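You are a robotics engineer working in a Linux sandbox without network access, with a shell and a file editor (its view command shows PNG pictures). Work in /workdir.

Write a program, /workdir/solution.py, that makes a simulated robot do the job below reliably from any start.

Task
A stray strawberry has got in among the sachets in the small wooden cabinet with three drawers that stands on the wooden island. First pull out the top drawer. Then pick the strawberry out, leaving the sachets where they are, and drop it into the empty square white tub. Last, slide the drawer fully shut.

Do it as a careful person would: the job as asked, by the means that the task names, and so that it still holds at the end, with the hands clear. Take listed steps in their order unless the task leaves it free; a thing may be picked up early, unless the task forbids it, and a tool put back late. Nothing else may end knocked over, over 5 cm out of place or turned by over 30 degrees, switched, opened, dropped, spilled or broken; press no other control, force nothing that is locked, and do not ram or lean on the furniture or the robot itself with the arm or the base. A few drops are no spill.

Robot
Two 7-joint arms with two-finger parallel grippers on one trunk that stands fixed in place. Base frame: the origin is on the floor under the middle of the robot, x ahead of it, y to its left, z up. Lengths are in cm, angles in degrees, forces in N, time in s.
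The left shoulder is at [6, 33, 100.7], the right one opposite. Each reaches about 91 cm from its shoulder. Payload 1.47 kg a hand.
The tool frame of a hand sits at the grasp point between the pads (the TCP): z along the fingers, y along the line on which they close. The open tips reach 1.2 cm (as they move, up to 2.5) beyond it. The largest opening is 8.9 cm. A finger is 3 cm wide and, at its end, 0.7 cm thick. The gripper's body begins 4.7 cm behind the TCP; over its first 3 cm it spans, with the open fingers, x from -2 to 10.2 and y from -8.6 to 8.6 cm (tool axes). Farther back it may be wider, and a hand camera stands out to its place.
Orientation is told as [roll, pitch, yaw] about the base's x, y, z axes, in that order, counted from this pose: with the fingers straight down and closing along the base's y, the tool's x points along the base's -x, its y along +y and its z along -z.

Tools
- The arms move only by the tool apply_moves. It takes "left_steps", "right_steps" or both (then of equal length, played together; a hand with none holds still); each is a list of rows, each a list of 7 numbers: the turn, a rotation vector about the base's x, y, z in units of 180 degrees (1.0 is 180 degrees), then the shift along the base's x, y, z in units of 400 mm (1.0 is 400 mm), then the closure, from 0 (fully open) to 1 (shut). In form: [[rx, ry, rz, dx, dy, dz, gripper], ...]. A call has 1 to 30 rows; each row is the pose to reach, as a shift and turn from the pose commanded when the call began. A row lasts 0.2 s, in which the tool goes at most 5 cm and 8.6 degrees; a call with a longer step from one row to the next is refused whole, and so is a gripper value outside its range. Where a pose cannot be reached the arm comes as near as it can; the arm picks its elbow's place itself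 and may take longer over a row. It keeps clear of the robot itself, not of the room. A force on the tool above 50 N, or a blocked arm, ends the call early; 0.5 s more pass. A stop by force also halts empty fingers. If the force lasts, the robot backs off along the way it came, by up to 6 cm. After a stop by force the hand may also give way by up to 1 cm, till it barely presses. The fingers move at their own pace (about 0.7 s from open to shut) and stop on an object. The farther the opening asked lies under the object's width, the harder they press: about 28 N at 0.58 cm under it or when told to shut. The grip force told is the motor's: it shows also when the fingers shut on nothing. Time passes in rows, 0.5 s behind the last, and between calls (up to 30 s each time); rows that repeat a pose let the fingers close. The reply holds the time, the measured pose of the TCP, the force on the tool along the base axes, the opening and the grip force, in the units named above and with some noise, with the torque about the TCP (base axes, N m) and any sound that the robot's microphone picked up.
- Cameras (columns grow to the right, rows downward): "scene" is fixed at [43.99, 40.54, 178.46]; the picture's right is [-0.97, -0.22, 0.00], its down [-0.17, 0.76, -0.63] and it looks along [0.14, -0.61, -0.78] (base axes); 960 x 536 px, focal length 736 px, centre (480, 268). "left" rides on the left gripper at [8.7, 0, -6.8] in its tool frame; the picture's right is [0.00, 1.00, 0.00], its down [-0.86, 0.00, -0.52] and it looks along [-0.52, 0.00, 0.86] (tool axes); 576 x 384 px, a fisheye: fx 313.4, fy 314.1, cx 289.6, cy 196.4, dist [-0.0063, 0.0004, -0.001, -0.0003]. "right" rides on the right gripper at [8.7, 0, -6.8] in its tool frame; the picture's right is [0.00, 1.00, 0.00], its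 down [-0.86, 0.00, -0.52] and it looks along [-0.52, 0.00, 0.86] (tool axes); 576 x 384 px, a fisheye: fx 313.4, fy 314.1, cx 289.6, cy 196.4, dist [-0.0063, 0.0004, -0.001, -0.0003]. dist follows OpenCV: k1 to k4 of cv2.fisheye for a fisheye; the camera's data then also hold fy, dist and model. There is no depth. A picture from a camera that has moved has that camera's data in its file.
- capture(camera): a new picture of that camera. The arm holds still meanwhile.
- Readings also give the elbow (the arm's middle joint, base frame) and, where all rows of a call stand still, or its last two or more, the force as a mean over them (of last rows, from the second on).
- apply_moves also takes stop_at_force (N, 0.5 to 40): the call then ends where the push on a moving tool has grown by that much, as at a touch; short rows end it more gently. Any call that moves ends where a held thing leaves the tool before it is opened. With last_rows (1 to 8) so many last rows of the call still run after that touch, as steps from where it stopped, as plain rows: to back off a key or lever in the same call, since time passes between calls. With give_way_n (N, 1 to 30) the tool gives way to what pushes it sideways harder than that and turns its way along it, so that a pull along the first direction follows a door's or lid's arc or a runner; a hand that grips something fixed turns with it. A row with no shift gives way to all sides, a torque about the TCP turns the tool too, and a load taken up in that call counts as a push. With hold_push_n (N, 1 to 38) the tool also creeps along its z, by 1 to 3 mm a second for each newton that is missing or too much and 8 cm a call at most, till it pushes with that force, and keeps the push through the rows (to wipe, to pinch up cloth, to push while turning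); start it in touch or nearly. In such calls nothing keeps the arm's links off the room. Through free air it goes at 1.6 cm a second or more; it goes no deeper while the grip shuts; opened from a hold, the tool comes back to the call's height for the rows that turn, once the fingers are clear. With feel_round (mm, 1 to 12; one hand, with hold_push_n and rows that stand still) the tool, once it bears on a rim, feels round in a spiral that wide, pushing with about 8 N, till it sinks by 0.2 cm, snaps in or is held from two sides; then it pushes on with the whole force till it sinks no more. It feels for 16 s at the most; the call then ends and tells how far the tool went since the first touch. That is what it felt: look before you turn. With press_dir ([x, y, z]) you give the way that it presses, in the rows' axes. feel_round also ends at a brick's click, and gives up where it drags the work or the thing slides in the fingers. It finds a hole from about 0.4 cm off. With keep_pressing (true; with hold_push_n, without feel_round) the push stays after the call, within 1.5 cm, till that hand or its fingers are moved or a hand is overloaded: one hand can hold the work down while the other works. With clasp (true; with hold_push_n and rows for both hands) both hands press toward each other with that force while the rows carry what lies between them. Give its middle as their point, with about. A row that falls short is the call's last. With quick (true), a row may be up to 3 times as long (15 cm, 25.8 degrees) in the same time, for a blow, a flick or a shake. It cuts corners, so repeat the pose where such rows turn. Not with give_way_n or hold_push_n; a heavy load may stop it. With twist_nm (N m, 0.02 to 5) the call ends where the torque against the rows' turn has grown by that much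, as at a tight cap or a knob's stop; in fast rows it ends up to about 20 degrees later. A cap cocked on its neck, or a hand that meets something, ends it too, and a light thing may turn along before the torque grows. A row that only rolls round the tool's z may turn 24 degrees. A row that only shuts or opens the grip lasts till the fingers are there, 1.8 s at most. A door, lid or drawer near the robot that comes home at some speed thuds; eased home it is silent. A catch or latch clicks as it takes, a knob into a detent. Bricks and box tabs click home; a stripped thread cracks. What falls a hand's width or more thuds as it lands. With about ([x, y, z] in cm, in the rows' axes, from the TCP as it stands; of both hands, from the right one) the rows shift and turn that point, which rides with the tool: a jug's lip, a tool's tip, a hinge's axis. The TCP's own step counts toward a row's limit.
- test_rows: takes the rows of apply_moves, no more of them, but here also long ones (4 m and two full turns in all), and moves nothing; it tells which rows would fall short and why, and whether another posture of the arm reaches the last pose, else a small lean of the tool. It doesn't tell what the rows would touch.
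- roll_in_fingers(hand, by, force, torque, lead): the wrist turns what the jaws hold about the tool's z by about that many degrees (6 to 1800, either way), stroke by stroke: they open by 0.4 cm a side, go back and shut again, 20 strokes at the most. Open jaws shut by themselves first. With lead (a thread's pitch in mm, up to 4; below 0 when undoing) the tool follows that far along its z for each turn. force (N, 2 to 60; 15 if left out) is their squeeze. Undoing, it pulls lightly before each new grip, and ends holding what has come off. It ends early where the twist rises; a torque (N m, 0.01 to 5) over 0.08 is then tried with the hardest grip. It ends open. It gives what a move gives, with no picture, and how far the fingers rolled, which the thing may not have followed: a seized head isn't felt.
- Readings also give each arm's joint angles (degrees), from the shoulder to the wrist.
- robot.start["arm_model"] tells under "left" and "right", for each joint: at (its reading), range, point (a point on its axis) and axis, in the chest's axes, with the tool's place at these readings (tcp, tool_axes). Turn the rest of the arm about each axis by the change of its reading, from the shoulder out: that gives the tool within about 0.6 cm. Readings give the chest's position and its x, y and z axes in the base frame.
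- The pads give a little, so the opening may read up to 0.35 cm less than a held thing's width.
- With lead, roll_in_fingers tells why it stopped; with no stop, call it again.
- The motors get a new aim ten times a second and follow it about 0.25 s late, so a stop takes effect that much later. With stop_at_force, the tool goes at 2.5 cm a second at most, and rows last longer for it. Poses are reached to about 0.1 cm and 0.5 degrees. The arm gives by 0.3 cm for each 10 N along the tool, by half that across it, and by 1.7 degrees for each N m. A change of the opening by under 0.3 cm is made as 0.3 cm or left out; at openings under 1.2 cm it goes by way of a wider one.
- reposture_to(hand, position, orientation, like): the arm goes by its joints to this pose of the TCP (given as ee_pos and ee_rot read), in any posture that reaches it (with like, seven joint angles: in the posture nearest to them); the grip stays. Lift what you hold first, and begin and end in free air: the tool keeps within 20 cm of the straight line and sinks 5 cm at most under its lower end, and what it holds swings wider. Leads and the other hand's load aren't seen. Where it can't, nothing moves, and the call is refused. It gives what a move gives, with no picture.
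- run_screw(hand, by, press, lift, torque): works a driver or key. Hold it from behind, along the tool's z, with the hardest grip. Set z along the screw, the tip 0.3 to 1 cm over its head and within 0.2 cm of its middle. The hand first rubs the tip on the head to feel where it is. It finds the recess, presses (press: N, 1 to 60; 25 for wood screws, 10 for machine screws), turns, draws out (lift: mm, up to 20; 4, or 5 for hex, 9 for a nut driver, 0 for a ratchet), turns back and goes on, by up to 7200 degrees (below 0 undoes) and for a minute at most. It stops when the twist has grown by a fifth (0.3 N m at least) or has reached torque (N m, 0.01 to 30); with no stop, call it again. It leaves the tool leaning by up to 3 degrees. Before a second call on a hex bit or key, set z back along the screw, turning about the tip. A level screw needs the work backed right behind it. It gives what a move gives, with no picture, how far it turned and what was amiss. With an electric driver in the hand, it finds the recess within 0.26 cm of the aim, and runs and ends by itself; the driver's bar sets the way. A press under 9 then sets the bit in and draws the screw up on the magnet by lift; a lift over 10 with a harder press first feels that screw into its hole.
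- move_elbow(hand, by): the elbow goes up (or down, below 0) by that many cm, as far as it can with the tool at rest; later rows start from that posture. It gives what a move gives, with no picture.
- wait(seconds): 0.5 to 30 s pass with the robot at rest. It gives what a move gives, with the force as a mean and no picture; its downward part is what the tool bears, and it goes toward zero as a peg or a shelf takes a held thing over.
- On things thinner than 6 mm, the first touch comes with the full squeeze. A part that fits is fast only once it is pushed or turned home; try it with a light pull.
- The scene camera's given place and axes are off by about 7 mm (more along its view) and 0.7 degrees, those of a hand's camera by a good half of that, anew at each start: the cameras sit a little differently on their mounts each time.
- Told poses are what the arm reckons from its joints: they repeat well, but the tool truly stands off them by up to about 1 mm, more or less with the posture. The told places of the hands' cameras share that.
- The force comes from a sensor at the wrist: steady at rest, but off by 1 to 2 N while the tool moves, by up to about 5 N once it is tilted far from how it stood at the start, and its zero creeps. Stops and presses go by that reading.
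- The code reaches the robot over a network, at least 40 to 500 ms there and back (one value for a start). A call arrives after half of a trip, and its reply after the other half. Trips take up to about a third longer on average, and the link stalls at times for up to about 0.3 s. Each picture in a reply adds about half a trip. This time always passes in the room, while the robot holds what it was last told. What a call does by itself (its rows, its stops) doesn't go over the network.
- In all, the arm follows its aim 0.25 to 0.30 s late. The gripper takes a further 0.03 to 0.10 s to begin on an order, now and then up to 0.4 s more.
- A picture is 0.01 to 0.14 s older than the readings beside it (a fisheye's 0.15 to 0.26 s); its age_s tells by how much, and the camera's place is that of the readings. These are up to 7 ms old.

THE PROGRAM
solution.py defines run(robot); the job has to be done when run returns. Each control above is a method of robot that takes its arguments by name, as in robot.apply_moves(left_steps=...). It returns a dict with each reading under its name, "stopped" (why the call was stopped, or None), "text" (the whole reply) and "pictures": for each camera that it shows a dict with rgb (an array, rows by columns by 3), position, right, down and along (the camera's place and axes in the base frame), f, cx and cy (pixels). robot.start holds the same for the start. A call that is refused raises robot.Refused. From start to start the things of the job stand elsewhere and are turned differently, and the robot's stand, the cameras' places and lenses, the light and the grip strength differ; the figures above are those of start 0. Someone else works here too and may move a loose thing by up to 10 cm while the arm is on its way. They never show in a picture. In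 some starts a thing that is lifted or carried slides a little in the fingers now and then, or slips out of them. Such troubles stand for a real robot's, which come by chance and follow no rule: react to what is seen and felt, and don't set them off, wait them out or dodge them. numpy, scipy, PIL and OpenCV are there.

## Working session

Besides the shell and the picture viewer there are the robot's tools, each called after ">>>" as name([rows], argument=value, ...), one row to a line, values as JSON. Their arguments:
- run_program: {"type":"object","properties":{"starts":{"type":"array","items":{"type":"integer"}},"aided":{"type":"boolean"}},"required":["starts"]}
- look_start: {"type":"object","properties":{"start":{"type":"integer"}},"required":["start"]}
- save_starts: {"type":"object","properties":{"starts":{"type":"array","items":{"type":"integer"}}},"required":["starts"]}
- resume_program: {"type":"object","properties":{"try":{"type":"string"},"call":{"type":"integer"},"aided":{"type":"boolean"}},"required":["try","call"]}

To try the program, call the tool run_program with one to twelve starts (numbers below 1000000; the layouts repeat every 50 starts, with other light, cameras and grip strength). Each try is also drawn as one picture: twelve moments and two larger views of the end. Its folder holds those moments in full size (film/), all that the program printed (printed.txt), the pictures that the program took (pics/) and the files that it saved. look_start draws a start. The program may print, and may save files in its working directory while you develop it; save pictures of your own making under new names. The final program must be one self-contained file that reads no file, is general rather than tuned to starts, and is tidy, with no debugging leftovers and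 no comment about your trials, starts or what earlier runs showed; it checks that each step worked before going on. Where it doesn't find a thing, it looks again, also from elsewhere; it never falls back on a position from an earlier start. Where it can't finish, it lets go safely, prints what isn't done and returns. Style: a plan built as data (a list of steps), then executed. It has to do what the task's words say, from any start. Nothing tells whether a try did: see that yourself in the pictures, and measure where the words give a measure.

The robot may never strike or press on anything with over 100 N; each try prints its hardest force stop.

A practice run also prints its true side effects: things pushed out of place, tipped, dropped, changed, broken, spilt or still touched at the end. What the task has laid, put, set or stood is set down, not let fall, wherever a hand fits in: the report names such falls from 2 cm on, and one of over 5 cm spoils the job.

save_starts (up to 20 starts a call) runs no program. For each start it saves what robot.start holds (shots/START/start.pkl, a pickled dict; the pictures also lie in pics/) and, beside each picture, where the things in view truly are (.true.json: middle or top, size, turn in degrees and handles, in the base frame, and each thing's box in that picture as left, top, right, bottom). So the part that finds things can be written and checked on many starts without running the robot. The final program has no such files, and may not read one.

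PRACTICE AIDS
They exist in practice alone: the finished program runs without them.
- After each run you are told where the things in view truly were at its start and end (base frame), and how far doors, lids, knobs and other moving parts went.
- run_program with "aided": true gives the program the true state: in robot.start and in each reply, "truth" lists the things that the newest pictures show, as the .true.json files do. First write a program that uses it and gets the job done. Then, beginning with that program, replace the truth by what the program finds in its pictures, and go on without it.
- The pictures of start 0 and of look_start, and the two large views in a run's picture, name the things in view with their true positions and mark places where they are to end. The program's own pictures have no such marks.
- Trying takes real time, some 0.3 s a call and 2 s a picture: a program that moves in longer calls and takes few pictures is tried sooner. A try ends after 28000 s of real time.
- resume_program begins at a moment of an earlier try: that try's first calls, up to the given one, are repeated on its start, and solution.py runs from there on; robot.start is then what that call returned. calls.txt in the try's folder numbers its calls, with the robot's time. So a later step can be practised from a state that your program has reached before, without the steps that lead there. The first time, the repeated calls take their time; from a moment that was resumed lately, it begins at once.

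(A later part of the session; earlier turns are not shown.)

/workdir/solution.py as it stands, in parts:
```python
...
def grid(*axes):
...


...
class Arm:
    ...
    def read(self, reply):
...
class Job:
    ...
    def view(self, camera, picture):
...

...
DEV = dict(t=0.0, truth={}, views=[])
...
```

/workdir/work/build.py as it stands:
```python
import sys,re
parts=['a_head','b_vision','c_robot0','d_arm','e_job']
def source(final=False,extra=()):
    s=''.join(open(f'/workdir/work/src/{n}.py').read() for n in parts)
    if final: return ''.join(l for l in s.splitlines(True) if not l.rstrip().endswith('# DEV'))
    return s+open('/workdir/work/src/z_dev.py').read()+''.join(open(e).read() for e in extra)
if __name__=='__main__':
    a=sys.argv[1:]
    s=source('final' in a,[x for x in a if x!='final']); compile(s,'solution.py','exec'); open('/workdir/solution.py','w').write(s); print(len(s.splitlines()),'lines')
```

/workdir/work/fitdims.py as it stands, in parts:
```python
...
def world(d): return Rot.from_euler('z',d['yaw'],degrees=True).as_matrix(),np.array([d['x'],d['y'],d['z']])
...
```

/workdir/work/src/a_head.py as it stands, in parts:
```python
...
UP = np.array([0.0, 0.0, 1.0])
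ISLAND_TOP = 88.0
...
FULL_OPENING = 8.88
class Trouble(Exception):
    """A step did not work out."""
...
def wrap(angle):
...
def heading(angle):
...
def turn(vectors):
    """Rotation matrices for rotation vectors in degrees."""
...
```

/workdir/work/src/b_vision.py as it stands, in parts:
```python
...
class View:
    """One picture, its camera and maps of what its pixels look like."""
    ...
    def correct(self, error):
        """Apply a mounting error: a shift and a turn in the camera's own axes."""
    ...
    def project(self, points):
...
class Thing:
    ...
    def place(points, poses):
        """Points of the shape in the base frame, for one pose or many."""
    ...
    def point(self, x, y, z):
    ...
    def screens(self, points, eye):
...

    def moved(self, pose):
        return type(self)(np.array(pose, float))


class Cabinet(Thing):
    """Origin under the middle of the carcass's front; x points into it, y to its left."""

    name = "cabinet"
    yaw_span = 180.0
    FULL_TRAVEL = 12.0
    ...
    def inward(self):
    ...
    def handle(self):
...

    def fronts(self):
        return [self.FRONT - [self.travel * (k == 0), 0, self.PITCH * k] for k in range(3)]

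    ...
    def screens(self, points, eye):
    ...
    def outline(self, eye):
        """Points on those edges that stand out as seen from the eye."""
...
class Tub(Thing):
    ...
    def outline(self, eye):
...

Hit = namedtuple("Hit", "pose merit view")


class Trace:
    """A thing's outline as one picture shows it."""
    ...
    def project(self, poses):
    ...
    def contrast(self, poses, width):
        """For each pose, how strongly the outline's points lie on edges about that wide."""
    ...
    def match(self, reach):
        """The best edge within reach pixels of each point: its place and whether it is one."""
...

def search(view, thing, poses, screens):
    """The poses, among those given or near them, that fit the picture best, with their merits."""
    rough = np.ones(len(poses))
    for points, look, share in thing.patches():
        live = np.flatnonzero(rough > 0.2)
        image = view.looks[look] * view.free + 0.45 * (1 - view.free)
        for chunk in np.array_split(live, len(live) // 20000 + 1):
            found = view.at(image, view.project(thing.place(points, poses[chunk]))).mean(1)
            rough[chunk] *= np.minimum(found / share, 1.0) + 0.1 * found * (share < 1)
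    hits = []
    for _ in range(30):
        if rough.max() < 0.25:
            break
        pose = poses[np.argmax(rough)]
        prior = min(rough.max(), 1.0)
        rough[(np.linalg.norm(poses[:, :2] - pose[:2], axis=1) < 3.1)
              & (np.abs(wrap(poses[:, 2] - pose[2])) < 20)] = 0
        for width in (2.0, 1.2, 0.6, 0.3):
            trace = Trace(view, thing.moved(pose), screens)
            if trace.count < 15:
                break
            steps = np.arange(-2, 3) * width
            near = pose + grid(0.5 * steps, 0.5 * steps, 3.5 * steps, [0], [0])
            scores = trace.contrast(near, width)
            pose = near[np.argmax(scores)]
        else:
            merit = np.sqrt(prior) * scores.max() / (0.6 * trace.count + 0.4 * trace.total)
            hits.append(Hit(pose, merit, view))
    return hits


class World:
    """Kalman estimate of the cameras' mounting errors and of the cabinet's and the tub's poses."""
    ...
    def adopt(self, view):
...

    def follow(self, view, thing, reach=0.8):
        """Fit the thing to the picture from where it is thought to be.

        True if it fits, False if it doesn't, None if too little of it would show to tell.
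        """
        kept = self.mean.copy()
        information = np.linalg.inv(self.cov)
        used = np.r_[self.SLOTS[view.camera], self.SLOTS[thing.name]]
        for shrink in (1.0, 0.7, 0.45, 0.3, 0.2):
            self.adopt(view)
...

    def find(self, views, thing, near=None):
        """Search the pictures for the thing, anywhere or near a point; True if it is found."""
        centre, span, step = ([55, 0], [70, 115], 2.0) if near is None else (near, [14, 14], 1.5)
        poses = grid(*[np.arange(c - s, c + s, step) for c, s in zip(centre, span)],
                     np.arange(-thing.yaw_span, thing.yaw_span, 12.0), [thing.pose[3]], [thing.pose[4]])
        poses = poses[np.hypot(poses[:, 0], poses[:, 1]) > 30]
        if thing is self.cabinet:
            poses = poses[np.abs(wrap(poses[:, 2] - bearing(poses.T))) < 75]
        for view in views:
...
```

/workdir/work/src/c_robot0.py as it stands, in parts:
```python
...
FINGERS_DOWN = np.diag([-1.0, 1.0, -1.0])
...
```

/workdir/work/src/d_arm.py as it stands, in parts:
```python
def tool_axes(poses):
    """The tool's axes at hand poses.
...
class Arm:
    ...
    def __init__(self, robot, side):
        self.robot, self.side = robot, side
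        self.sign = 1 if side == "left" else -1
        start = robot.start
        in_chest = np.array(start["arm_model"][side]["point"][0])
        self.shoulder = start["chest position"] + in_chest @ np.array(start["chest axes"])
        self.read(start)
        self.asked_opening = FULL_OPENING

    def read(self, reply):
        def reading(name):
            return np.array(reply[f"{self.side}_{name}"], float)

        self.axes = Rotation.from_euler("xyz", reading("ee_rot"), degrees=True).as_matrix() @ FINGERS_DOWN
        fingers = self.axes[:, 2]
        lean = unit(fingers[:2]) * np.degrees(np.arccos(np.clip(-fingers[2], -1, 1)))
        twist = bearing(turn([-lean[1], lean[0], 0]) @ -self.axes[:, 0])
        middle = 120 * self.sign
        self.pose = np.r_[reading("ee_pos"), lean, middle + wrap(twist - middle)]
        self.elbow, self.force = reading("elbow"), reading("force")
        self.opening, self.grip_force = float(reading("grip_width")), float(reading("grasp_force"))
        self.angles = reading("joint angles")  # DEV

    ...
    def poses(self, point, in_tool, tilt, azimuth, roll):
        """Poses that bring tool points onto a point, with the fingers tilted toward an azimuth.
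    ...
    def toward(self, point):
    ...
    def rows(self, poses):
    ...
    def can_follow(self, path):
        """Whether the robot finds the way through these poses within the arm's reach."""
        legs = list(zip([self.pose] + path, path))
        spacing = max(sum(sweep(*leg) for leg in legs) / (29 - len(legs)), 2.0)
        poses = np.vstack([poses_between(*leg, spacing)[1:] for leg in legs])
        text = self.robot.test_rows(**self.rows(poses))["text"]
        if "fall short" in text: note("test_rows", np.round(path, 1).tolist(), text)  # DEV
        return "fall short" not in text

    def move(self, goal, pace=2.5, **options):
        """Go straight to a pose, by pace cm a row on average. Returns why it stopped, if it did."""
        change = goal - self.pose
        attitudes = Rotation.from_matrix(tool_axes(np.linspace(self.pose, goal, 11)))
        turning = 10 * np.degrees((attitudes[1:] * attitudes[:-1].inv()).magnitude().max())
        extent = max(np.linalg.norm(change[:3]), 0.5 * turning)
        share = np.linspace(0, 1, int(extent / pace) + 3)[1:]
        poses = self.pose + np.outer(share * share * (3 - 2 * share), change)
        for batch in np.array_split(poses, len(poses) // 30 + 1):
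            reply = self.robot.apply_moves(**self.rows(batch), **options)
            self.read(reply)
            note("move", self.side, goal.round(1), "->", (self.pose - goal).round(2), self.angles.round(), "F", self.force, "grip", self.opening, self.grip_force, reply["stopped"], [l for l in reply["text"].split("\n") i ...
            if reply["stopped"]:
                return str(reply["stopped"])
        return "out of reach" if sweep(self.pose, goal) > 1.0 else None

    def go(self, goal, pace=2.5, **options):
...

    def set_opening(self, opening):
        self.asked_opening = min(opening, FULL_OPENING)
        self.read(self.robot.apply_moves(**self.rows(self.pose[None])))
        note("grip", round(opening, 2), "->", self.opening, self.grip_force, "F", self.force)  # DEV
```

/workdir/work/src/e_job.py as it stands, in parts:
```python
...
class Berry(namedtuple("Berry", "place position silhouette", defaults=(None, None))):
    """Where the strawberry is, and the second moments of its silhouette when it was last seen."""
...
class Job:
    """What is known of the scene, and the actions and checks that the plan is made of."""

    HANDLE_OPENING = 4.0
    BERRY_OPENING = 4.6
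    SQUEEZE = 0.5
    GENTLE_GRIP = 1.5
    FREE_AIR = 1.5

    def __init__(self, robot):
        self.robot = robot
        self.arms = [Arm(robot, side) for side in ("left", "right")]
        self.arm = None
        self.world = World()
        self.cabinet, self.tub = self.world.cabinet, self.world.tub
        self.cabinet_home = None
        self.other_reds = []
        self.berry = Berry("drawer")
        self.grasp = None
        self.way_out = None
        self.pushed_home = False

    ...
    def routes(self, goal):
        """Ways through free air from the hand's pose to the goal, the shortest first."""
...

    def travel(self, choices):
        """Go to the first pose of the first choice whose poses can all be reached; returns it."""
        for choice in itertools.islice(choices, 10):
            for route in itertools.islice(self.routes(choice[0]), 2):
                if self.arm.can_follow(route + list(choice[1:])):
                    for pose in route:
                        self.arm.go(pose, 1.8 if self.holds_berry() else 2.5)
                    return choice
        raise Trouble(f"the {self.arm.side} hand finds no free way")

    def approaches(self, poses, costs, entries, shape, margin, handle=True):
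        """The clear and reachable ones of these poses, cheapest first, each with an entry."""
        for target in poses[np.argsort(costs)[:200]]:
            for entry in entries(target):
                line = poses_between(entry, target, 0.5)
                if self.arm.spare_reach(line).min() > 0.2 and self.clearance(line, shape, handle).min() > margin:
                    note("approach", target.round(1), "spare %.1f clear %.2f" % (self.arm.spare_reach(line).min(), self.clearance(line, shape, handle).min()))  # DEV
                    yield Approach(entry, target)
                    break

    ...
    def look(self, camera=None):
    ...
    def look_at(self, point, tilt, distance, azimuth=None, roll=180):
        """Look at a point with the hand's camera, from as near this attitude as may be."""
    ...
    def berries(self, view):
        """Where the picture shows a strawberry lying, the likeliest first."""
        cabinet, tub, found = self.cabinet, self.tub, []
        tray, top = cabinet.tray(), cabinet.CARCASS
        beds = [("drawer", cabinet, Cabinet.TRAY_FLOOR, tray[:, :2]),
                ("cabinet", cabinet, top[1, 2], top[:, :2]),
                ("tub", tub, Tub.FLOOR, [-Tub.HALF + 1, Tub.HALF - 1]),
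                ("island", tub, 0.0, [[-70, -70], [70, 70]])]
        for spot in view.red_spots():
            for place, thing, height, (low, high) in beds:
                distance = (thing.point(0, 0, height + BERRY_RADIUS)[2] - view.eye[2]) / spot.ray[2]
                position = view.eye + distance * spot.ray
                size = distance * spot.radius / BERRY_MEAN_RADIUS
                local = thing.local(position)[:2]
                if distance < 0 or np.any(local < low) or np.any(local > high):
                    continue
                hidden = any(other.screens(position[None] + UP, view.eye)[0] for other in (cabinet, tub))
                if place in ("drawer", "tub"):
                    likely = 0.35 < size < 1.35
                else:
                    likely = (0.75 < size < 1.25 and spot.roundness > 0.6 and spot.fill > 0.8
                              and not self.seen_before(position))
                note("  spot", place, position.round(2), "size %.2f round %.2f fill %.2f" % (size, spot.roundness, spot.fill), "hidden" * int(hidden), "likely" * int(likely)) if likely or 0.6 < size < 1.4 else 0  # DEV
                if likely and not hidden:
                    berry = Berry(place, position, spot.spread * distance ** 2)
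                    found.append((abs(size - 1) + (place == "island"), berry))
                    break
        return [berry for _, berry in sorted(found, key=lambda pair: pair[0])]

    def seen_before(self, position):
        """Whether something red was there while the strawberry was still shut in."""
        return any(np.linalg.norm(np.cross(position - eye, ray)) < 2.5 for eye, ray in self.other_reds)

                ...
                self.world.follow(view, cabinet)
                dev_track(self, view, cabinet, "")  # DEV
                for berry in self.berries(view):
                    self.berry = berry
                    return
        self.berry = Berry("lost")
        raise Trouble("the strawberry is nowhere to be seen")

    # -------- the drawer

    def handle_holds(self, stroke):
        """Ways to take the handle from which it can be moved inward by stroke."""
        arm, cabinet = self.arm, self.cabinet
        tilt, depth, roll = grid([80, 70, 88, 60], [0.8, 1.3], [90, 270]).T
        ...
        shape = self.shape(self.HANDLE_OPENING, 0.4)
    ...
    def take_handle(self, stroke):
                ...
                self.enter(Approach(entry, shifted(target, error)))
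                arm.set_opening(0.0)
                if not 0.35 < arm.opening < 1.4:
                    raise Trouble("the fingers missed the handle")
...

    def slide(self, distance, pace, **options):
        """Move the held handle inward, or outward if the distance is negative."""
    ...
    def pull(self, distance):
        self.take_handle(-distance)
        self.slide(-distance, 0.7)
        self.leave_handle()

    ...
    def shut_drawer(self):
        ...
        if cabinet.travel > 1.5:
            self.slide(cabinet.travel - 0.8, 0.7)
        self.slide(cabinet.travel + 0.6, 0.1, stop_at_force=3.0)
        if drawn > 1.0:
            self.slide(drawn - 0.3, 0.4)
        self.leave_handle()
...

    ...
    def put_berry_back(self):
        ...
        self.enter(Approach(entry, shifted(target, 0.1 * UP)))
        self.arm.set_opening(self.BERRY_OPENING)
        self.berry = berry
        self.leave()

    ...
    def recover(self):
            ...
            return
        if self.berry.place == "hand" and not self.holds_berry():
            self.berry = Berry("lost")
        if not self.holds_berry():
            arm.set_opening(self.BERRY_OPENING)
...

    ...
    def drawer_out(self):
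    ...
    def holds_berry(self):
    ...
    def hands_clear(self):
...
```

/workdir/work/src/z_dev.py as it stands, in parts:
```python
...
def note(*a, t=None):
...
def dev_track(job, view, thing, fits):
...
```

```bash
cd /workdir/work; cat > ed.py <<'E'
def sub(f,a,b,n=1):
    p='/workdir/work/src/'+f; s=open(p).read(); assert s.count(a)>=1,(f,a)
    if n==1: assert s.count(a)==1,(f,a,s.count(a))
    open(p,'w').write(s.replace(a,b))
def between(f,a,b,new):
    """replace from the start of a up to (not including) b"""
    p='/workdir/work/src/'+f; s=open(p).read(); assert s.count(a)==1,(f,a,s.count(a))
    i=s.index(a); j=s.index(b,i+len(a)); open(p,'w').write(s[:i]+new+s[j:])
E
cp -r src src_016; python3 - <<'E'
from ed import *
sub('b_vision.py','''    def moved(self, pose):
        return type(self)(np.array(pose, float))
''','''    def moved(self, pose):
        return type(self)(np.array(pose, float))

    def alternatives(self):
        """Clusters of poses that it may have instead."""
        steps = np.linspace(-0.6, 0.6, 7)
        cluster = self.pose + grid(steps, steps, np.linspace(-3, 3, 5), [0], [0])
        return [cluster + shift for shift in grid([-1.4, 0, 1.4], [-1.4, 0, 1.4], [0], [0], [0])]
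''')
sub('b_vision.py','''    def fronts(self):
''','''    def alternatives(self):
        """Also those with the drawer out by another length and the carcass or the handle in place."""
        clusters, steps = super().alternatives(), [-0.3, 0, 0.3]
        cluster = self.pose + grid(steps, steps, [0], [0], steps)
        for change in np.linspace(0, self.FULL_TRAVEL, 15) - self.travel:
            for carcass_follows in (0, 1):
                clusters.append(cluster + change * np.r_[carcass_follows * self.inward[:2], 0, 0, 1])
        return clusters

    def fronts(self):
''')
sub('b_vision.py','''Hit = namedtuple("Hit", "pose merit view")
''','''Hit = namedtuple("Hit", "pose merit view")
Fit = namedtuple("Fit", "mean cov share score")
''')
sub('b_vision.py','''def search(view, thing, poses, screens):
''','''def best_of(view, thing, cluster, width, screens):
    """The pose of a cluster at which the thing's outline lies best on the picture's edges."""
    trace = Trace(view, thing.moved(cluster.mean(0)), screens)
    scores = trace.contrast(cluster, width) * (trace.count >= 12)
    return Hit(cluster[np.argmax(scores)], scores.max() / (0.6 * trace.count + 0.4 * trace.total + 1), view)


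def search(view, thing, poses, screens):
''')
between('b_vision.py','''        for width in (2.0, 1.2, 0.6, 0.3):
''','''    return hits
''','''        for width in (2.0, 1.2, 0.6, 0.3):
            steps = np.arange(-2, 3) * width
            cluster = pose + grid(0.5 * steps, 0.5 * steps, 3.5 * steps, [0], [0])
            pose, merit, _ = best_of(view, thing, cluster, width, screens)
        hits.append(Hit(pose, np.sqrt(prior) * merit, view))
''')
between('b_vision.py','''    def follow(self, view, thing, reach=0.8):
''','''    def find(self, views''','''    def fit(self, view, thing, pose):
        """The estimate as it would be with the thing's outline drawn from this pose onto the edges."""
        camera, slot = self.SLOTS[view.camera], self.SLOTS[thing.name]
        mean, used = self.mean.copy(), np.r_[camera, slot]
        mean[slot] = pose
        information = np.linalg.inv(self.cov + np.outer(mean - self.mean, mean - self.mean))
        for reach in (0.7, 0.5, 0.35, 0.25, 0.16):
            view.correct(mean[camera])
            trace = Trace(view, thing.moved(mean[slot]), self.screens(thing))
            if trace.count < 12:
                return None
            pixels = max(2.0, reach * np.median(trace.scale))
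            edges, real = trace.match(pixels)

            def misfit(values):
                view.correct(values[:6])
                return np.sum((trace.project(values[6:]) - edges) * trace.inward, 1)

            for _ in range(3):
                miss = misfit(mean[used])
                slope = np.zeros((trace.count, len(mean)))
                for index, nudge in zip(used, 0.01 * np.eye(len(used))):
                    slope[:, index] = (misfit(mean[used] + nudge) - miss) / 0.01
                weight = real / (1 + (miss / (0.35 * pixels)) ** 2) / 1.5 ** 2
                total = information + slope.T @ (weight[:, None] * slope)
                mean -= np.linalg.solve(total, slope.T @ (weight * miss) + information @ (mean - self.mean))
        good = real & (np.abs(misfit(mean[used])) < 1.3)
        parts = [good[trace.outline.slides], good[~trace.outline.slides]]
        share = min([good.mean()] + [part.mean() + 0.1 for part in parts if len(part) >= 15])
        return Fit(mean, np.linalg.inv(total), share, (share - 0.5) * np.sqrt(trace.count))

    def follow(self, view, thing):
        """Fit the thing to the picture at or near the place where it is thought to be.

        True if it fits, False if it doesn't, None if too little of it would show to tell.
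        """
        best = self.fit(view, thing, thing.pose)
        self.adopt(view)
        if best is None:
            return None
        self.last_fit = [round(float(best.share), 2), round(float(best.score), 1)]  # DEV
        if best.share < 0.88:
            hits = [best_of(view, thing, cluster, 0.3, self.screens(thing)) for cluster in thing.alternatives()]
            hits.sort(key=lambda hit: -hit.merit)
            others = [self.fit(view, thing, hit.pose) for hit in hits[:3]]
            best = max([best._replace(score=best.score + 0.5), *filter(None, others)], key=lambda fit: fit.score)
            self.last_fit += [round(float(best.share), 2), round(float(best.score), 1)]  # DEV
        fits = bool(best.share > 0.62)
        if fits:
            self.mean[:], self.cov = best.mean, best.cov
        self.adopt(view)
        return fits

''')
E
python3 build.py; cat > t_replay.py <<'E'
import sys,time; sys.path.insert(0,'/workdir')
import solution as S, pickle, cv2, numpy as np
def load(run): return pickle.load(open(f'/workdir/runs/{run}/views.pkl','rb'))
def setup(d,key='mean'):
    p=dict(d['picture']); p['rgb']=cv2.imdecode(p['rgb'],1)
    v=S.View(d['camera'],p,d['balls']); w=S.World(); w.mean[:]=d[key]; w.cov=d['cov'].copy(); w.found=[w.cabinet,w.tub]; w.adopt(v); return v,w
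def err(w,thing,T):
    if thing is w.cabinet: d=T['sweetener drawer']; return np.r_[thing.handle()-d['handles'][0],thing.travel-d['now']].round(2)
    return (thing.pose[:2]-T['plastic tub']['centre'][:2]).round(2)
if __name__=='__main__':
    V=load(sys.argv[1])
    for a in sys.argv[2:]:
        k=int(a[1:]); v,w=setup(V[k]); th=w.cabinet if a[0]=='c' else w.tub
        e0=err(w,th,V[k]['truth']); t=time.time(); f=w.follow(v,th)
        print(a,v.camera,f,getattr(w,'last_fit',None),e0,'->',err(w,th,V[k]['truth']),'%.1fs'%(time.time()-t))
E
python3 t_replay.py 016_start6 c3 c5 c6 c7 c8 c12 t14 t15 t18 t19 t21; python3 t_replay.py 016_start5 c3 c4 c5 c7 c8 c10 c11 c15; python3 t_replay.py 016_start2 c3 c4 c5 c8 t9 t10 t11;  python3 t_replay.py 008_start0 c3 c4 c5 c8 c13 t15 t16 c20
```

```text
1423 lines
c3 right True [0.48, -0.3, 0.83, 5.0] [ 0.56  1.5  -0.02 -0.07] -> [ 0.22  0.17 -0.01 -0.07] 0.4s
c5 right True [0.63, 1.5, 0.98, 5.7] [ 0.51  1.51 -0.02 -0.08] -> [ 0.13  0.39 -0.02 -0.07] 0.3s
c6 right True [0.96, 5.3] [ 0.11  1.17 -0.02 -0.02] -> [ 0.32  0.48 -0.02 -0.02] 0.0s
c7 right True [0.35, -1.4, 0.95, 4.2] [ 0.32  0.47 -0.02 -0.02] -> [ 0.18 -0.05 -0.04 -0.03] 0.2s
c8 right True [0.94, 4.9] [ 0.09 -0.07 -0.05 -0.05] -> [ 0.07 -0.08 -0.05 -0.05] 0.0s
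c12 right True [0.84, 1.5, 0.84, 2.0] [ 0.18  0.05 -0.09 -0.05] -> [ 0.27  0.09 -0.14 -0.06] 0.2s
t14 right True [0.56, 0.3, 0.89, 2.0] [-0.09  1.04] -> [0.01 0.23] 0.1s
t15 right True [0.55, 0.2, 1.0, 2.2] [-0.15  0.93] -> [0.01 0.27] 0.1s
t18 right True [0.43, -0.3, 1.0, 2.2] [-0.17  0.95] -> [-0.01  0.24] 0.1s
t19 right True [0.37, -0.7, 0.92, 2.2] [-0.17  0.95] -> [-0.09  0.34] 0.1s
t21 right True [0.45, -0.2, 1.0, 2.2] [-0.17  0.95] -> [-0.03  0.24] 0.1s
c3 left True [0.57, 1.0, 0.78, 4.0] [ 0.07 -1.05 -0.02 -0.08] -> [ 0.07 -0.04 -0.01 -0.1 ] 0.3s
c4 left True [0.72, 2.6, 0.87, 4.2] [ 0.52 -0.71 -0.01 -0.07] -> [-0.15 -0.11 -0.09 -0.09] 0.3s
c5 left True [0.39, -1.2, 0.78, 3.3] [ 0.65 -0.35  0.15  9.59] -> [ 0.2  -0.39  0.19  0.02] 0.3s
c7 left True [0.1, -3.3, 0.71, 2.4] [-9.28 -1.6   0.15  9.59] -> [ 0.28  0.15  0.12 -0.14] 0.3s
c8 left True [0.27, -2.2, 0.74, 2.6] [-9.28 -1.6   0.15  9.59] -> [-0.16  0.12  0.16 -0.17] 0.3s
c10 left True [0.98, 3.3] [-9.28 -1.6   0.15  9.59] -> [-9.57 -1.14  0.17  9.6 ] 0.0s
c11 left True [0.65, 1.3, 0.88, 3.2] [-9.57 -1.13  0.17  9.6 ] -> [ 1.49  0.35  0.17 -1.19] 0.3s
c15 scene True [0.18, -4.1, 0.84, 4.7] [-9.33 -1.09  0.14  9.59] -> [-1.01 -0.3   0.14  1.18] 0.3s
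c3 right True [0.89, 5.5] [-0.23 -0.29 -0.   -0.09] -> [ 0.18 -0.29 -0.03 -0.09] 0.0s
c4 right True [0.96, 4.9] [ 0.18 -0.28 -0.03 -0.09] -> [ 0.17  0.08  0.04 -0.08] 0.0s
c5 right True [0.88, 4.2] [ 0.12  0.12  0.04 -0.07] -> [ 0.12  0.16  0.05 -0.03] 0.0s
c8 right True [0.92, 2.0] [-0.03  0.1   0.07 -0.07] -> [ 0.07  0.11  0.03 -0.07] 0.0s
t9 scene True [0.94, 1.9] [-0.02  0.08] -> [-0.01  0.1 ] 0.0s
t10 right True [0.72, 1.2, 0.72, 1.7] [-0.01  0.1 ] -> [-0.02  0.06] 0.1s
t11 right True [0.89, 1.6] [-0.02  0.06] -> [-0.04  0.07] 0.0s
c3 right True [0.86, 5.4, 0.86, 5.9] [ 0.7  -0.21 -0.01 -0.08] -> [ 0.09 -0.04 -0.04 -0.08] 0.4s
c4 right True [0.82, 3.6, 0.82, 4.1] [ 0.1  -0.04 -0.04 -0.08] -> [ 0.04 -0.02 -0.04 -0.08] 0.3s
c5 right True [0.65, 1.7, 0.65, 2.2] [ 0.03  0.02 -0.04 -0.06] -> [ 0.05 -0.04 -0.03 -0.04] 0.3s
c8 right True [0.83, 1.6, 0.83, 2.1] [ 0.07 -0.01 -0.   -0.1 ] -> [ 0.12  0.   -0.02 -0.11] 0.2s
c13 right True [0.71, 1.0, 0.71, 1.5] [ 0.11  0.04 -0.02 -0.09] -> [ 0.13  0.03 -0.03 -0.08] 0.2s
t15 right True [0.77, 1.5, 0.77, 2.0] [-0.06  0.07] -> [-0.06  0.05] 0.1s
t16 right True [1.0, 2.1] [-0.06  0.04] -> [-0.06  0.03] 0.0s
c20 right True [0.81, 3.3, 0.81, 3.8] [ 0.12  0.02 -0.02 -0.09] -> [ 0.12  0.05 -0.02 -0.09] 0.3s
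```

```bash
cd /workdir/work; python3 - <<'E'
from ed import *
sub('b_vision.py','''        information = np.linalg.inv(self.cov + np.outer(mean - self.mean, mean - self.mean))
''','''        jump = mean - self.mean
        prior = self.cov + np.outer(jump, jump)
        prior[slot, slot] += 0.01 * (jump @ jump) * np.diag([1, 1, 4, 0, 1])
        information = np.linalg.inv(prior)
''')
sub('d_arm.py','''        self.read(start)
        self.asked_opening = FULL_OPENING

    def read(self, reply):
        def reading''','''        angles = start[f"{side}_joint angles"]
        self.read(start, self.sign * (180 + angles[6] - angles[0] - angles[2]))
        self.asked_opening = FULL_OPENING

    def read(self, reply, expected_twist):
        def reading''')
sub('d_arm.py','''        middle = 120 * self.sign
        self.pose = np.r_[reading("ee_pos"), lean, middle + wrap(twist - middle)]
''','''        self.pose = np.r_[reading("ee_pos"), lean, expected_twist + wrap(twist - expected_twist)]
''')
sub('d_arm.py','''            self.read(reply)
''','''            self.read(reply, (self.pose[5] + batch[-1, 5]) / 2)
''')
between('d_arm.py','''    def set_opening(self, opening):
''','''        note("grip"''','''    def unwind(self, azimuth):
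        """Go by the joints to a plain posture high up near the shoulder, facing the azimuth."""
        pose = self.poses(self.shoulder + 33 * heading(azimuth) + 30 * UP, [0, 0, 0], 45, azimuth, 180)[0]
        orientation = Rotation.from_matrix(tool_axes(pose) @ FINGERS_DOWN).as_euler("xyz", degrees=True)
        reply = self.robot.reposture_to(hand=self.side, position=pose[:3].tolist(), orientation=orientation.tolist(),
                                        like=[float(-self.sign * azimuth), -55, 0, 125, 0, 65, 0])
        self.read(reply, pose[5])
        note("unwind", pose.round(1), (self.pose - pose).round(2), self.angles.round(), reply["stopped"], t=reply["time_s"])  # DEV

    def set_opening(self, opening, **options):
        self.asked_opening = min(opening, FULL_OPENING)
        self.read(self.robot.apply_moves(**self.rows(self.pose[None]), **options), self.pose[5])
''')
sub('d_arm.py','''self.grip_force, "F", self.force)  # DEV''','''self.grip_force, "F", self.force, self.pose.round(2))  # DEV''')
between('e_job.py','''    def travel(self, choices):
''','''    def approaches(''','''    def try_travel(self, choices):
        """Go to the first pose of the first choice whose poses can all be reached; returns it."""
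        for choice in itertools.islice(choices, 8):
            for route in itertools.islice(self.routes(choice[0]), 2):
                if self.arm.can_follow(route + list(choice[1:])):
                    for pose in route:
                        self.arm.go(pose, 1.8 if self.holds_berry() else 2.5)
                    return choice
        return None

    def travel(self, choices):
        """As try_travel, but if the arm's posture stands in the way, unwind it and try again."""
        arm = self.arm
        choices, again = itertools.tee(choices)
        choice = self.try_travel(choices)
        again = list(itertools.islice(again, 8)) if choice is None else []
        if again:
            azimuth = arm.toward(again[0][0][:3])
            self.try_travel([np.r_[arm.shoulder + distance * heading(azimuth) + rise * UP, arm.pose[3:]]]
                            for distance, rise in grid([35, 42], [30, 20]))
            if self.hands_clear():
                arm.unwind(azimuth)
                choice = self.try_travel(again)
        if choice is None:
            raise Trouble(f"the {arm.side} hand finds no free way")
        return choice

''')
sub('e_job.py','''                arm.set_opening(0.0)
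''','''                arm.set_opening(0.0, give_way_n=1.5)
''')
sub('e_job.py','''        self.slide(-distance, 0.7)
''','''        self.slide(-distance, 0.7, give_way_n=self.GIVE_WAY)
''')
sub('e_job.py','''self.slide(cabinet.travel - 0.8, 0.7)''','''self.slide(cabinet.travel - 0.8, 0.7, give_way_n=self.GIVE_WAY)''')
sub('e_job.py','''self.slide(drawn - 0.3, 0.4)''','''self.slide(drawn - 0.3, 0.5, give_way_n=self.GIVE_WAY)''')
sub('e_job.py','''    SQUEEZE = 0.5
''','''    SQUEEZE = 0.48
    GIVE_WAY = 2.0
''')
sub('e_job.py','''        self.other_reds = []
''','''        self.other_reds = []
        self.lost_over = None
''')
sub('e_job.py','''                    likely = (0.75 < size < 1.25 and spot.roundness > 0.6 and spot.fill > 0.8
                              and not self.seen_before(position))
''','''                    likely = (0.8 < size < 1.2 and spot.roundness > 0.65 and spot.fill > 0.85
                              and self.could_have_rolled_to(position))
''')
between('e_job.py','''    def seen_before(self, position):
''','''    # -------- the drawer''','''    def could_have_rolled_to(self, position):
        """Whether this is near where the strawberry was lost, and nothing red was there before."""
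        if self.lost_over is None or np.linalg.norm(position[:2] - self.lost_over[:2]) > 35:
            return False
        return all(np.linalg.norm(np.cross(position - eye, ray)) > 2.5 for eye, ray in self.other_reds)

    def lose_berry(self):
        self.berry = Berry("lost")
        self.lost_over = np.r_[self.arm.pose[:2], ISLAND_TOP]

    def outlooks(self):
        """What to look at for the strawberry, as arguments of look_at; None is the scene camera."""
        cabinet = self.cabinet
        tray = cabinet.point(-0.5 * cabinet.travel, 0, Cabinet.TRAY_FLOOR + 1)
        floor = self.tub.point(0, 0, 3)
        in_drawer = [(tray, 35, 21, cabinet.yaw), (tray, 60, 24, cabinet.yaw)]
        in_tub = [(floor, 35, 26), (floor, 55, 30)]
        if self.berry.place == "drawer" or self.lost_over is None:
            return in_drawer + in_tub + [None]
        around = [(self.lost_over + turn(UP * cabinet.yaw) @ shift, 55, 38)
                  for shift in ([0, 0, 0], [0, 18, 0], [0, -14, 0], [-14, 0, 0])]
        if self.berry.position is not None:
            around.insert(0, (self.berry.position, 45, 24))
            return around + in_tub + in_drawer
        if self.tub.distance(self.lost_over + 5 * UP) < 6:
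            return in_tub + [None] + around + in_drawer + [None]
        return [None] + in_drawer[:1] + in_tub[:1] + around + in_drawer[1:] + in_tub[1:] + [None]

    def find_berry(self):
        """Look for the strawberry where it should be, then wherever it may have fallen."""
        for outlook in self.outlooks():
            try:
                view = self.look_at(*outlook) if outlook else self.look("scene")
            except Trouble:
                continue
            fits = self.world.follow(view, self.cabinet)
            dev_track(self, view, self.cabinet, fits)  # DEV
            if not self.drawer_out():
                raise Trouble("the drawer is not open")
            for berry in self.berries(view):
                self.berry = berry
                if outlook or berry.place == "tub":
                    return
                return self.find_berry()
        self.berry = Berry("lost")
        raise Trouble("the strawberry is nowhere to be seen")

''')
sub('e_job.py','''        self.arm.set_opening(self.BERRY_OPENING)
        self.berry = Berry("lost")
        views''','''        self.arm.set_opening(self.BERRY_OPENING)
        self.lose_berry()
        views''')
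sub('e_job.py','''and not self.holds_berry():
            self.berry = Berry("lost")
''','''and not self.holds_berry():
            self.lose_berry()
''')
E
python3 build.py; python3 t_replay.py 016_start5 c5 c11 c15; grep -n "fits = self.world.follow(view, self.cabinet)" src/e_job.py
```

```text
1474 lines
c5 left True [0.39, -1.2, 0.77, 3.1] [ 0.65 -0.35  0.15  9.59] -> [ 0.25 -0.39  0.19 -0.03] 0.3s
c11 left True [0.65, 1.3, 0.86, 3.1] [-9.57 -1.13  0.17  9.6 ] -> [-8.75 -0.74  0.17  9.11] 0.3s
c15 scene True [0.18, -4.1, 0.84, 4.7] [-9.33 -1.09  0.14  9.59] -> [-1.01 -0.31  0.14  1.17] 0.4s
310:            fits = self.world.follow(view, self.cabinet)
```

```bash
cd /workdir/work; python3 - <<'E'
from ed import *
sub('e_job.py','''                self.berry = berry
                if outlook or berry.place == "tub":
                    return
                return self.find_berry()
''','''                self.berry = berry
                return
''')
sub('b_vision.py','''            best = max([best._replace(score=best.score + 0.5), *filter(None, others)], key=lambda fit: fit.score)
''','''            better = [fit for fit in others if fit and fit.score > max(best.score + 0.5, 1.7)]
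            best = max(better, key=lambda fit: fit.score, default=best)
''')
sub('e_job.py','''            fits = self.world.follow(view, self.cabinet)
            dev_track(self, view, self.cabinet, fits)  # DEV
''','''            self.world.follow(view, self.cabinet)
            dev_track(self, view, self.cabinet, "")  # DEV
''')
sub('e_job.py','''if likely or 0.6 < size < 1.4 else 0  # DEV''','''if likely or (0.7 < size < 1.3 and spot.fill > 0.75 and spot.roundness > 0.55) else 0  # DEV''')
sub('d_arm.py','''note("test_rows", np.round(path, 1).tolist(), text)''','''note("test_rows", np.round(path).astype(int).tolist(), text[text.index("(") :][:110])''')
E
python3 build.py; cat > summ.py <<'E'
import sys,glob,re,os
for d in sorted(sum((glob.glob(f'/workdir/runs/{a}*') for a in sys.argv[1:]),[]),key=lambda p:(p.split('/')[-1][:3],int(p.split('start')[-1]))):
    L=open(d+'/printed.txt').read().splitlines(); print('==',os.path.basename(d),'test_rows',sum('test_rows' in l for l in L),'looks',sum('see #' in l for l in L),L[-2][:90],L[-1])
    held=False; out=[]
    for l in L:
        t=re.match(r'\[(\d+)\]',l); t=t.group(0) if t else ''
        if l.startswith('Trouble') or 'Traceback' in l or 'unwind' in l: out.append('\n   '+l[:150]+'\n  ')
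        if 'heard' in l: out.append(t+'HEARD '+l.split('heard')[1][:25])
        m=re.search(r'grip ([\d.]+) -> ([\d.]+) ([\d.]+) F \[(.*?)\]',l)
        if m:
            a=float(m.group(1)); F=[float(x) for x in m.group(4).split()]
            held=a==0
            if held: out.append(t+'grip dF %s'%[round(x-y,1) for x,y in zip(F,F0)])
            elif a<3.5: out.append(t+'BERRY %s>%s %sN'%m.groups()[:3])
        m=re.search(r'move .* F \[(.*?)\]',l)
        if m:
            F=[float(x) for x in m.group(1).split()]
            if held: out.append('slide%s%s'%([round(x-y,1) for x,y in zip(F,F0)],'S' if 'stopped' in l else ''))
            else: F0=F
        if ' drag ' in l: out.append(l)
        if ' width ' in l: out.append(l.split('] ')[1])
        if 'see #' in l and ('False' in l or 'find' in l): out.append(t+'MISS '+' '.join(l.split()[2:7]))
    print('  ',' '.join(out))
E
python3 summ.py 016_start2 016_start6 | cut -c1-600
```

```text
1473 lines
== 016_start2 test_rows 4 looks 13 The job is done. cpu 8.7
   [31]grip dF [-0.2, 0.0, 0.0] slide[4.3, 0.9, 0.0] width 3.29 yaw -91 cab yaw 0 [57]BERRY 2.79>3.08 7.3N [95]grip dF [0.3, 0.4, -1.7] slide[-3.5, -1.0, -3.1] slide[-4.5, -1.3, -2.2]
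== 016_start6 test_rows 0 looks 61 The job is done. cpu 25.4
   [19]MISS #3 right cabinet False (229, [19]MISS #3 right cabinet ('find', True) [32]grip dF [-0.4, -0.2, -0.1] slide[3.5, 2.7, 0.2] [47] drag 12.5 False [58]grip dF [0.3, 0.0, 1.6] slide[5.8, -0.1, -0.1] width 3.33 yaw -88 cab yaw 1 [83]BERRY 2.8>3.07 6.1N [102]MISS #15 right tub False (20, [108]MISS #16 right tub False (27, [108]MISS #16 right tub ('find', True) [115]MISS #18 right tub False (21, [120]MISS #19 right tub False (27, [120]MISS #19 right tub ('find', True) [127]MISS #21 right tub False (20, [138]MISS #23 right tub False (21, 
   Trouble: the tub does not stay in one place
   [143]MISS #25 right tub False (27, [143]MISS #25 right tub ('find', True) [150]MISS #27 right tub False (21, [161]MISS #29 right tub False (21, [172]MISS #31 right tub False (21, [177]MISS #32 right tub False (27, [177]MISS #32 right tub ('find', True) [184]MISS #34 right tub False (21, 
   Trouble: the tub does not stay in one place
   [195]MISS #37 right tub False (21, [200]MISS #38 right tub False (27, [200]MISS #38 right tub ('find', True) [207]MISS #40 right tub False (21, [212]MISS #41 right tub False (27, [212]MISS #41 right tub ('find', True) [219]MISS #43 right tub False (21, [230]MISS #45 right tub False (21, 
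   Trouble: the tub does not stay in one place
   [235]MISS #47 right tub False (27, [235]MISS #47 right tub ('find', True) [242]MISS #49 right tub False (21, [253]MISS #51 right tub False (21, [264]MISS #53 right tub False (21, [275]MISS #55 right tub False (21, 
   Trouble: the tub does not stay in one place
   [280]MISS #57 right tub False (27, [280]MISS #57 right tub ('find', True) [302]grip dF [1.5, 0.0, 2.5] slide[-2.6, -2.6, 2.4] [310]HEARD : thud'] slide[0.4, 0.1, 2.6]S slide[-7.6, 0.1, 2.5] slide[-8.6, 0.7, 1.7]
```

>>> run_program(starts=[5,11,21,8,1,3,9,22,16,29], aided=true)

```text
start 5: the program ran to its end; ended at 142 s after 69 calls; force stops 0; side effects: none; picture: runs/017_start5/film.png
truly, at the start (base frame, cm): sweetener drawer middle [88.4, 5.1, 113.2], slid to 0.0 (shut 0.0, open 12.0); strawberry middle [89.8, 5.3, 112.4], turned -84.0 degrees; plastic tub middle [59.6, 42.0, 93.0], turned -127.0 degrees
truly, at the end (base frame, cm): sweetener drawer middle [87.4, 5.0, 113.2], slid to 0.0 (shut 0.0, open 12.0); strawberry middle [59.6, 41.1, 89.7], turned -64.0 degrees; plastic tub middle [59.6, 42.0, 93.0], turned -127.0 degrees
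truly, parts that move: sweetener drawer slides from 0 (shut) to 120 (open) mm: 0 at the start, 0 to 120 on the way, 0 at the end; salt drawer slides from 0 (shut) to 120 (open) mm: 0 at the start, 0 to 0 on the way, 0 at the end; pepper drawer slides from 0 (shut) to 120 (open) mm: 0 at the start, 0 to 0 on the way, 0 at the end; call key slides from 0 (shut) to 3 (open) mm: -0 at the start, -0 to -0 on the way, -0 at the end; 9 key slides from 0 (shut) to 3 (open) mm: -0 at the start, -0 to -0 on the way, -0 at the end; 6 key slides from 0 (shut) to 3 (open) mm: -0 at the start, -0 to -0 on the way, -0 at the end; 0 key slides from 0 (shut) to 3 (open) mm: -0 at the start, -0 to -0 on the way, -0 at the end; 3 key slides from 0 (shut) to 3 (open) mm: -0 at the start, -0 to -0 on the way, -0 at the end
.51  98.61  18.23   8.46 204.62]
[107] move left [ 57.   40.4 108.1  18.2   8.2 204.2] -> [ 0.04  0.01 -0.03 -0.18 -0.32 -0.07] [-35.  -9.  27. 113.  -2.  56.  17.] F [ 0.2 -0.5 -0.4] grip 4.65 0.0 None []
[107]   spot tub [59.79 40.9  89.95] size 1.03 round 0.89 fill 0.97  likely
[107]   spot tub [59.8  40.84 89.95] size 1.04 round 0.87 fill 0.98  likely
Step: slide the drawer shut
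[107] grip 4.0 -> 4.03 0.1 F [ 0.3 -0.5 -0.4] [ 56.99  40.45 108.07  18.05   7.89 204.17]
[107] approach [ 57.8   1.9 114.2  79.6   8.2  95.9] spare 24.5 clear 0.71
[115] move left [ 51.    1.2 115.4  79.6   8.2  95.9] -> [ 0.   -0.09  0.02 -0.01  0.09  0.27] [-40. -55.  68. 132. -31.  10.  -7.] F [-0.2 -2.8 -2.2] grip 4.03 0.0 None []
[115]   see #17 left cabinet True [0.72, 2.6, 0.72, 2.6] [74.85  3.62  5.9  -0.01 11.88] handle err [ 0.21 -0.26 -0.01] travel true 11.98 berry [59.6, 41.1, 89.7]
[120] move left [ 57.8   1.9 114.2  79.6   8.2  95.9] -> [-0.07  0.08  0.    0.01 -0.11 -0.18] [-57. -54.  75. 125. -32.   2.  -5.] F [-0.1 -3.  -2.3] grip 4.03 0.0 None []
[120] grip 0.0 -> 0.77 28.2 F [-0.1 -2.8 -1.3] [ 57.75   1.96 114.26  79.69   8.07  95.88]
[125] move left [ 68.8   3.1 114.3  79.7   8.1  95.9] -> [-0.05 -0.04  0.03 -0.01  0.14  0.1 ] [-83. -51.  89. 107. -31.  -2.  -6.] F [-4.1 -2.9 -1.7] grip 0.77 28.3 None []
[128] move left [ 70.2   3.2 114.3  79.7   8.2  96. ] -> [-0.46 -0.04  0.    0.    0.    0.  ] [-86. -51.  91. 105. -31.  -2.  -7.] F [-0.1 -3.2 -2. ] grip 0.77 28.1 stopped in row 12 (left hand): the force on the tool changed by as much as was asked; the commanded pose now lies on the row's line, as far along as the tool got ['heard: thud']
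[133] move left [ 79.7   4.2 114.3  79.7   8.2  96. ] -> [-0.41 -0.24  0.03 -0.13  0.29  0.12] [-111.  -52.  108.   83.  -28.    2.  -12.] F [-2.4 -4.9 -2. ] grip 0.77 27.8 None []
[133] grip 4.0 -> 3.99 0.0 F [ 0.  -2.5 -2.3] [ 79.47   4.19 114.28  79.55   8.5   96.1 ]
[137] move left [ 72.5   3.2 115.5  79.5   8.5  96.1] -> [-0.03  0.08  0.04  0.    0.    0.  ] [-93. -49.  96.  98. -31.   1. -10.] F [-0.1 -3.1 -2.4] grip 3.99 0.0 None []
[137]   see #18 left cabinet True [0.86, 4.1, 0.86, 4.1] [84.52  4.39  6.17 -0.01 -0.19] handle err [ 0.28 -0.27 -0.01] travel true 0.0 berry [59.6, 41.1, 89.7]
Step: draw the hands clear
[142] move left [ 35.2  19.9 128.7  41.1 -18.3  65.9] -> [ 0.02 -0.08 -0.13  0.51  0.16  0.03] [ 24. -54.   0. 125.   0.  64. -90.] F [ 0.5 -2.1 -1.6] grip 3.99 0.1 None []
The job is done.
cpu 11.8

start 11: the program ran to its end; ended at 117 s after 54 calls; force stops 0; side effects: none; picture: runs/017_start11/film.png
truly, at the start (base frame, cm): sweetener drawer middle [65.9, -66.3, 113.2], slid to 0.0 (shut 0.0, open 12.0); strawberry middle [67.0, -67.2, 112.4], turned -130.0 degrees; plastic tub middle [43.5, -48.0, 93.0], turned 123.0 degrees
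truly, at the end (base frame, cm): sweetener drawer middle [65.9, -66.3, 113.2], slid to 0.0 (shut 0.0, open 12.0); strawberry middle [44.8, -49.0, 89.7], turned -78.0 degrees; plastic tub middle [43.5, -48.0, 93.0], turned 123.0 degrees; sweetener sachet middle [63.7, -70.3, 111.3], turned -125.0 degrees; sweetener sachet middle [69.4, -63.4, 111.3], turned -120.0 degrees; salt drawer middle [65.9, -66.3, 102.6], slid to 0.0 (shut 0.0, open 12.0)
truly, parts that move: sweetener drawer slides from 0 (shut) to 120 (open) mm: 0 at the start, 0 to 120 on the way, 0 at the end; salt drawer slides from 0 (shut) to 120 (open) mm: 0 at the start, 0 to 0 on the way, 0 at the end; pepper drawer slides from 0 (shut) to 120 (open) mm: 0 at the start, 0 to 0 on the way, 0 at the end; call key slides from 0 (shut) to 3 (open) mm: -0 at the start, -0 to -0 on the way, -0 at the end; 9 key slides from 0 (shut) to 3 (open) mm: -0 at the start, -0 to -0 on the way, -0 at the end; 6 key slides from 0 (shut) to 3 (open) mm: -0 at the start, -0 to -0 on the way, -0 at the end; 0 key slides from 0 (shut) to 3 (open) mm: -0 at the start, -0 to -0 on the way, -0 at the end; 3 key slides from 0 (shut) to 3 (open) mm: -0 at the start, -0 to -0 on the way, -0 at the end
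7   0.14   0.  ] err [0.04 0.  ]
[82] grip 4.6 -> 4.6 0.0 F [ 0.3 -0.1 -0.1] [  42.98  -47.8    99.82   18.38   -7.09 -201.67]
[88] move right [  40.4  -46.7  109.3   18.6   -7.4 -201.8] -> [-0.01  0.    0.04  0.04 -0.17  0.15] [-17. -37.  -3. 136.  -3.  62.   2.] F [ 0.2  0.  -0.6] grip 4.6 0.0 None []
[88]   spot tub [ 44.82 -49.14  89.99] size 0.96 round 0.91 fill 0.98  likely
[88]   spot tub [ 44.82 -49.11  89.99] size 0.99 round 0.90 fill 0.98  likely
Step: slide the drawer shut
[88] grip 4.0 -> 4.0 0.0 F [ 0.3 -0.1 -0.4] [  40.42  -46.73  109.33   18.61   -7.59 -201.64]
[88] approach [  50.4  -53.3  114.2   61.5  -51.1 -129.7] spare 38.8 clear 0.71
[94] move right [  45.1  -48.9  115.4   61.5  -51.1 -129.7] -> [-0.06  0.    0.05 -0.27 -0.17 -0.01] [-69. -59.  31. 160. -55. -19. -12.] F [ 0.1 -0.3 -0.4] grip 4.0 0.1 None []
[94]   see #15 right cabinet True [0.83, 3.9, 0.83, 3.9] [ 63.57 -64.28 -39.72  -0.    11.93] handle err [ 0.07 -0.01 -0.  ] travel true 12.0 berry [44.8, -49.0, 89.7]
[100] move right [  50.4  -53.3  114.2   61.5  -51.1 -129.7] -> [ 0.01  0.03 -0.03  0.24  0.3  -0.03] [-94. -53.  50. 153. -41. -32. -17.] F [ 0.5 -0.5 -0.6] grip 4.0 0.0 None []
[100] grip 0.0 -> 0.76 27.9 F [ 0.3 -0.5  0.8] [  50.37  -53.27  114.24   61.75  -50.87 -129.58]
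[105] move right [  58.9  -60.4  114.2   61.7  -50.9 -129.6] -> [-0.01  0.04  0.02  0.07  0.09  0.18] [-121.  -44.   74.  134.  -32.  -34.  -22.] F [-1.2  1.5 -0.4] grip 0.76 28.6 None []
[108] move right [  60.   -61.3  114.3   61.8  -50.8 -129.4] -> [-0.43  0.35 -0.01  0.    0.    0.  ] [-124.  -44.   75.  132.  -31.  -34.  -22.] F [ 0.2  0.3 -0.1] grip 0.76 27.8 stopped in row 11 (right hand): the force on the tool changed by as much as was asked; the commanded pose now lies on the row's line, as far along as the tool got []
[108] grip 4.0 -> 4.0 0.0 F [ 0.2 -0.5 -0.2] [  59.6   -60.91  114.25   61.82  -50.78 -129.4 ]
[112] move right [  54.3  -56.5  115.5   61.8  -50.8 -129.4] -> [-0.03 -0.03 -0.03 -0.1  -0.13 -0.02] [-104.  -46.   58.  144.  -36.  -32.  -21.] F [ 0.4 -0.6 -0.2] grip 4.0 0.1 None []
[112]   see #16 right cabinet True [0.87, 4.3, 0.87, 4.3] [ 63.57 -64.26 -39.72  -0.01   0.01] handle err [ 0.04  0.09 -0.01] travel true 0.0 berry [44.8, -49.0, 89.7]
Step: draw the hands clear
[116] move right [  34.7  -47.   128.7   40.4  -19.8 -116. ] -> [-0.01  0.06  0.04  0.07 -0.08  0.09] [  2. -56. -10. 124. -24.  69. -71.] F [ 0.2 -0.6 -0.2] grip 4.0 0.1 None []
The job is done.
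cpu 11.0

start 21: the program ran to its end; ended at 35 s after 15 calls; force stops 0; side effects: none; picture: runs/017_start21/film.png
truly, at the start (base frame, cm): sweetener drawer middle [57.4, -73.6, 113.2], slid to 0.0 (shut 0.0, open 12.0); strawberry middle [58.3, -74.6, 112.4], turned -140.0 degrees; plastic tub middle [58.6, -30.8, 93.0], turned -55.0 degrees; sweetener sachet middle [54.5, -77.2, 111.3], turned -135.0 degrees
truly, at the end (base frame, cm): sweetener drawer middle [57.4, -73.6, 113.2], slid to 0.0 (shut 0.0, open 12.0); strawberry middle [58.3, -74.6, 112.4], turned -140.0 degrees; plastic tub middle [58.6, -30.8, 93.0], turned -55.0 degrees; sweetener sachet middle [54.5, -77.2, 111.3], turned -135.0 degrees; sweetener sachet middle [61.4, -71.4, 111.3], turned -130.0 degrees; salt drawer middle [57.4, -73.6, 102.6], slid to 0.0 (shut 0.0, open 12.0); sachet caddy middle [61.2, -78.1, 104.5], turned -140.0 degrees; pepper drawer middle [57.4, -73.6, 92.0], slid to 0.0 (shut 0.0, open 12.0); pager middle [72.8, -61.6, 88.9], turned -140.0 degrees; call key middle [78.9, -48.2, 91.7], slid to -0.0 (shut 0.0, open 0.3); pager middle [80.0, -70.0, 88.9], turned -140.0 degrees; 9 key middle [81.3, -51.1, 91.7], slid to -0.0 (shut 0.0, open 0.3); 6 key middle [83.7, -53.9, 91.7], slid to -0.0 (shut 0.0, open 0.3); 0 key middle [81.7, -45.8, 91.7], slid to -0.0 (shut 0.0, open 0.3)
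truly, parts that move: sweetener drawer slides from 0 (shut) to 120 (open) mm: 0 at the start, 0 to 0 on the way, 0 at the end; salt drawer slides from 0 (shut) to 120 (open) mm: 0 at the start, 0 to 0 on the way, 0 at the end; pepper drawer slides from 0 (shut) to 120 (open) mm: 0 at the start, 0 to 0 on the way, 0 at the end; call key slides from 0 (shut) to 3 (open) mm: -0 at the start, -0 to -0 on the way, -0 at the end; 9 key slides from 0 (shut) to 3 (open) mm: -0 at the start, -0 to -0 on the way, -0 at the end; 6 key slides from 0 (shut) to 3 (open) mm: -0 at the start, -0 to -0 on the way, -0 at the end; 0 key slides from 0 (shut) to 3 (open) mm: -0 at the start, -0 to -0 on the way, -0 at the end
.4] -> [-11.75  -3.7    0.85 -21.74  25.33 -62.19] [-50. -51.   2. 126.   0.  68.  64.] F [-0.5 -0.1 -0.1] grip 8.87 0.0 None []
[18] move right [  39.9  -53.1  123.5   45.5  -53.2 -229.4] -> [0.04 0.02 0.02 0.15 0.12 0.05] [-44. -56.  14. 150. -23.  20.  37.] F [-0.1 -0.2  0.1] grip 8.87 0.0 None []
[18]   see #3 right cabinet True [0.76, 4.0, 0.76, 4.0] [ 55.05 -71.45 -49.86  -0.01  -0.07] handle err [-0.27 -0.2  -0.01] travel true 0.0 berry [58.3, -74.6, 112.4]
[18] grip 4.0 -> 4.03 0.1 F [0.1 0.1 0.4] [  39.9   -53.1   123.5    45.77  -52.96 -229.35]
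[18] approach [  51.7  -67.5  114.2   51.6  -61.2 -139.9] spare 31.3 clear 0.71
[24] move right [  47.3  -62.2  115.4   51.6  -61.2 -139.9] -> [-0.01 -0.03 -0.07  0.18 -0.11  0.15] [-112.  -54.   52.  147.  -47.  -35.   -9.] F [0.1 0.  0.5] grip 4.03 0.1 None []
[24]   see #4 right cabinet True [0.23, -3.1, 0.79, 2.6] [ 55.71 -71.52 -49.92  -0.01  10.86] handle err [-6.65  8.09 -0.01] travel true 0.0 berry [58.3, -74.6, 112.4]
[24] approach [  45.3  -59.2  114.2   51.5  -61.2 -139.9] spare 40.1 clear 0.71
[24] approach [  45.3  -59.2  114.1   56.7  -67.3 -139.9] spare 41.2 clear 1.07
[24] approach [  45.   -58.8  114.3   51.5  -61.2 -139.9] spare 40.5 clear 1.20
[24] approach [  45.1  -58.9  114.5   45.1  -53.6 -139.9] spare 37.9 clear 0.79
[24] approach [  45.   -58.8  114.1   56.7  -67.3 -139.9] spare 41.6 clear 1.57
[24] approach [  45.1  -58.9  114.7   38.6  -45.9 -139.9] spare 34.5 clear 0.43
[24] approach [  45.3  -59.2  114.2   51.5  -61.2 -319.9] spare 40.1 clear 0.71
[24] approach [  45.3  -59.2  114.1   56.7  -67.3 -319.9] spare 41.2 clear 1.07
Trouble: the right hand finds no free way
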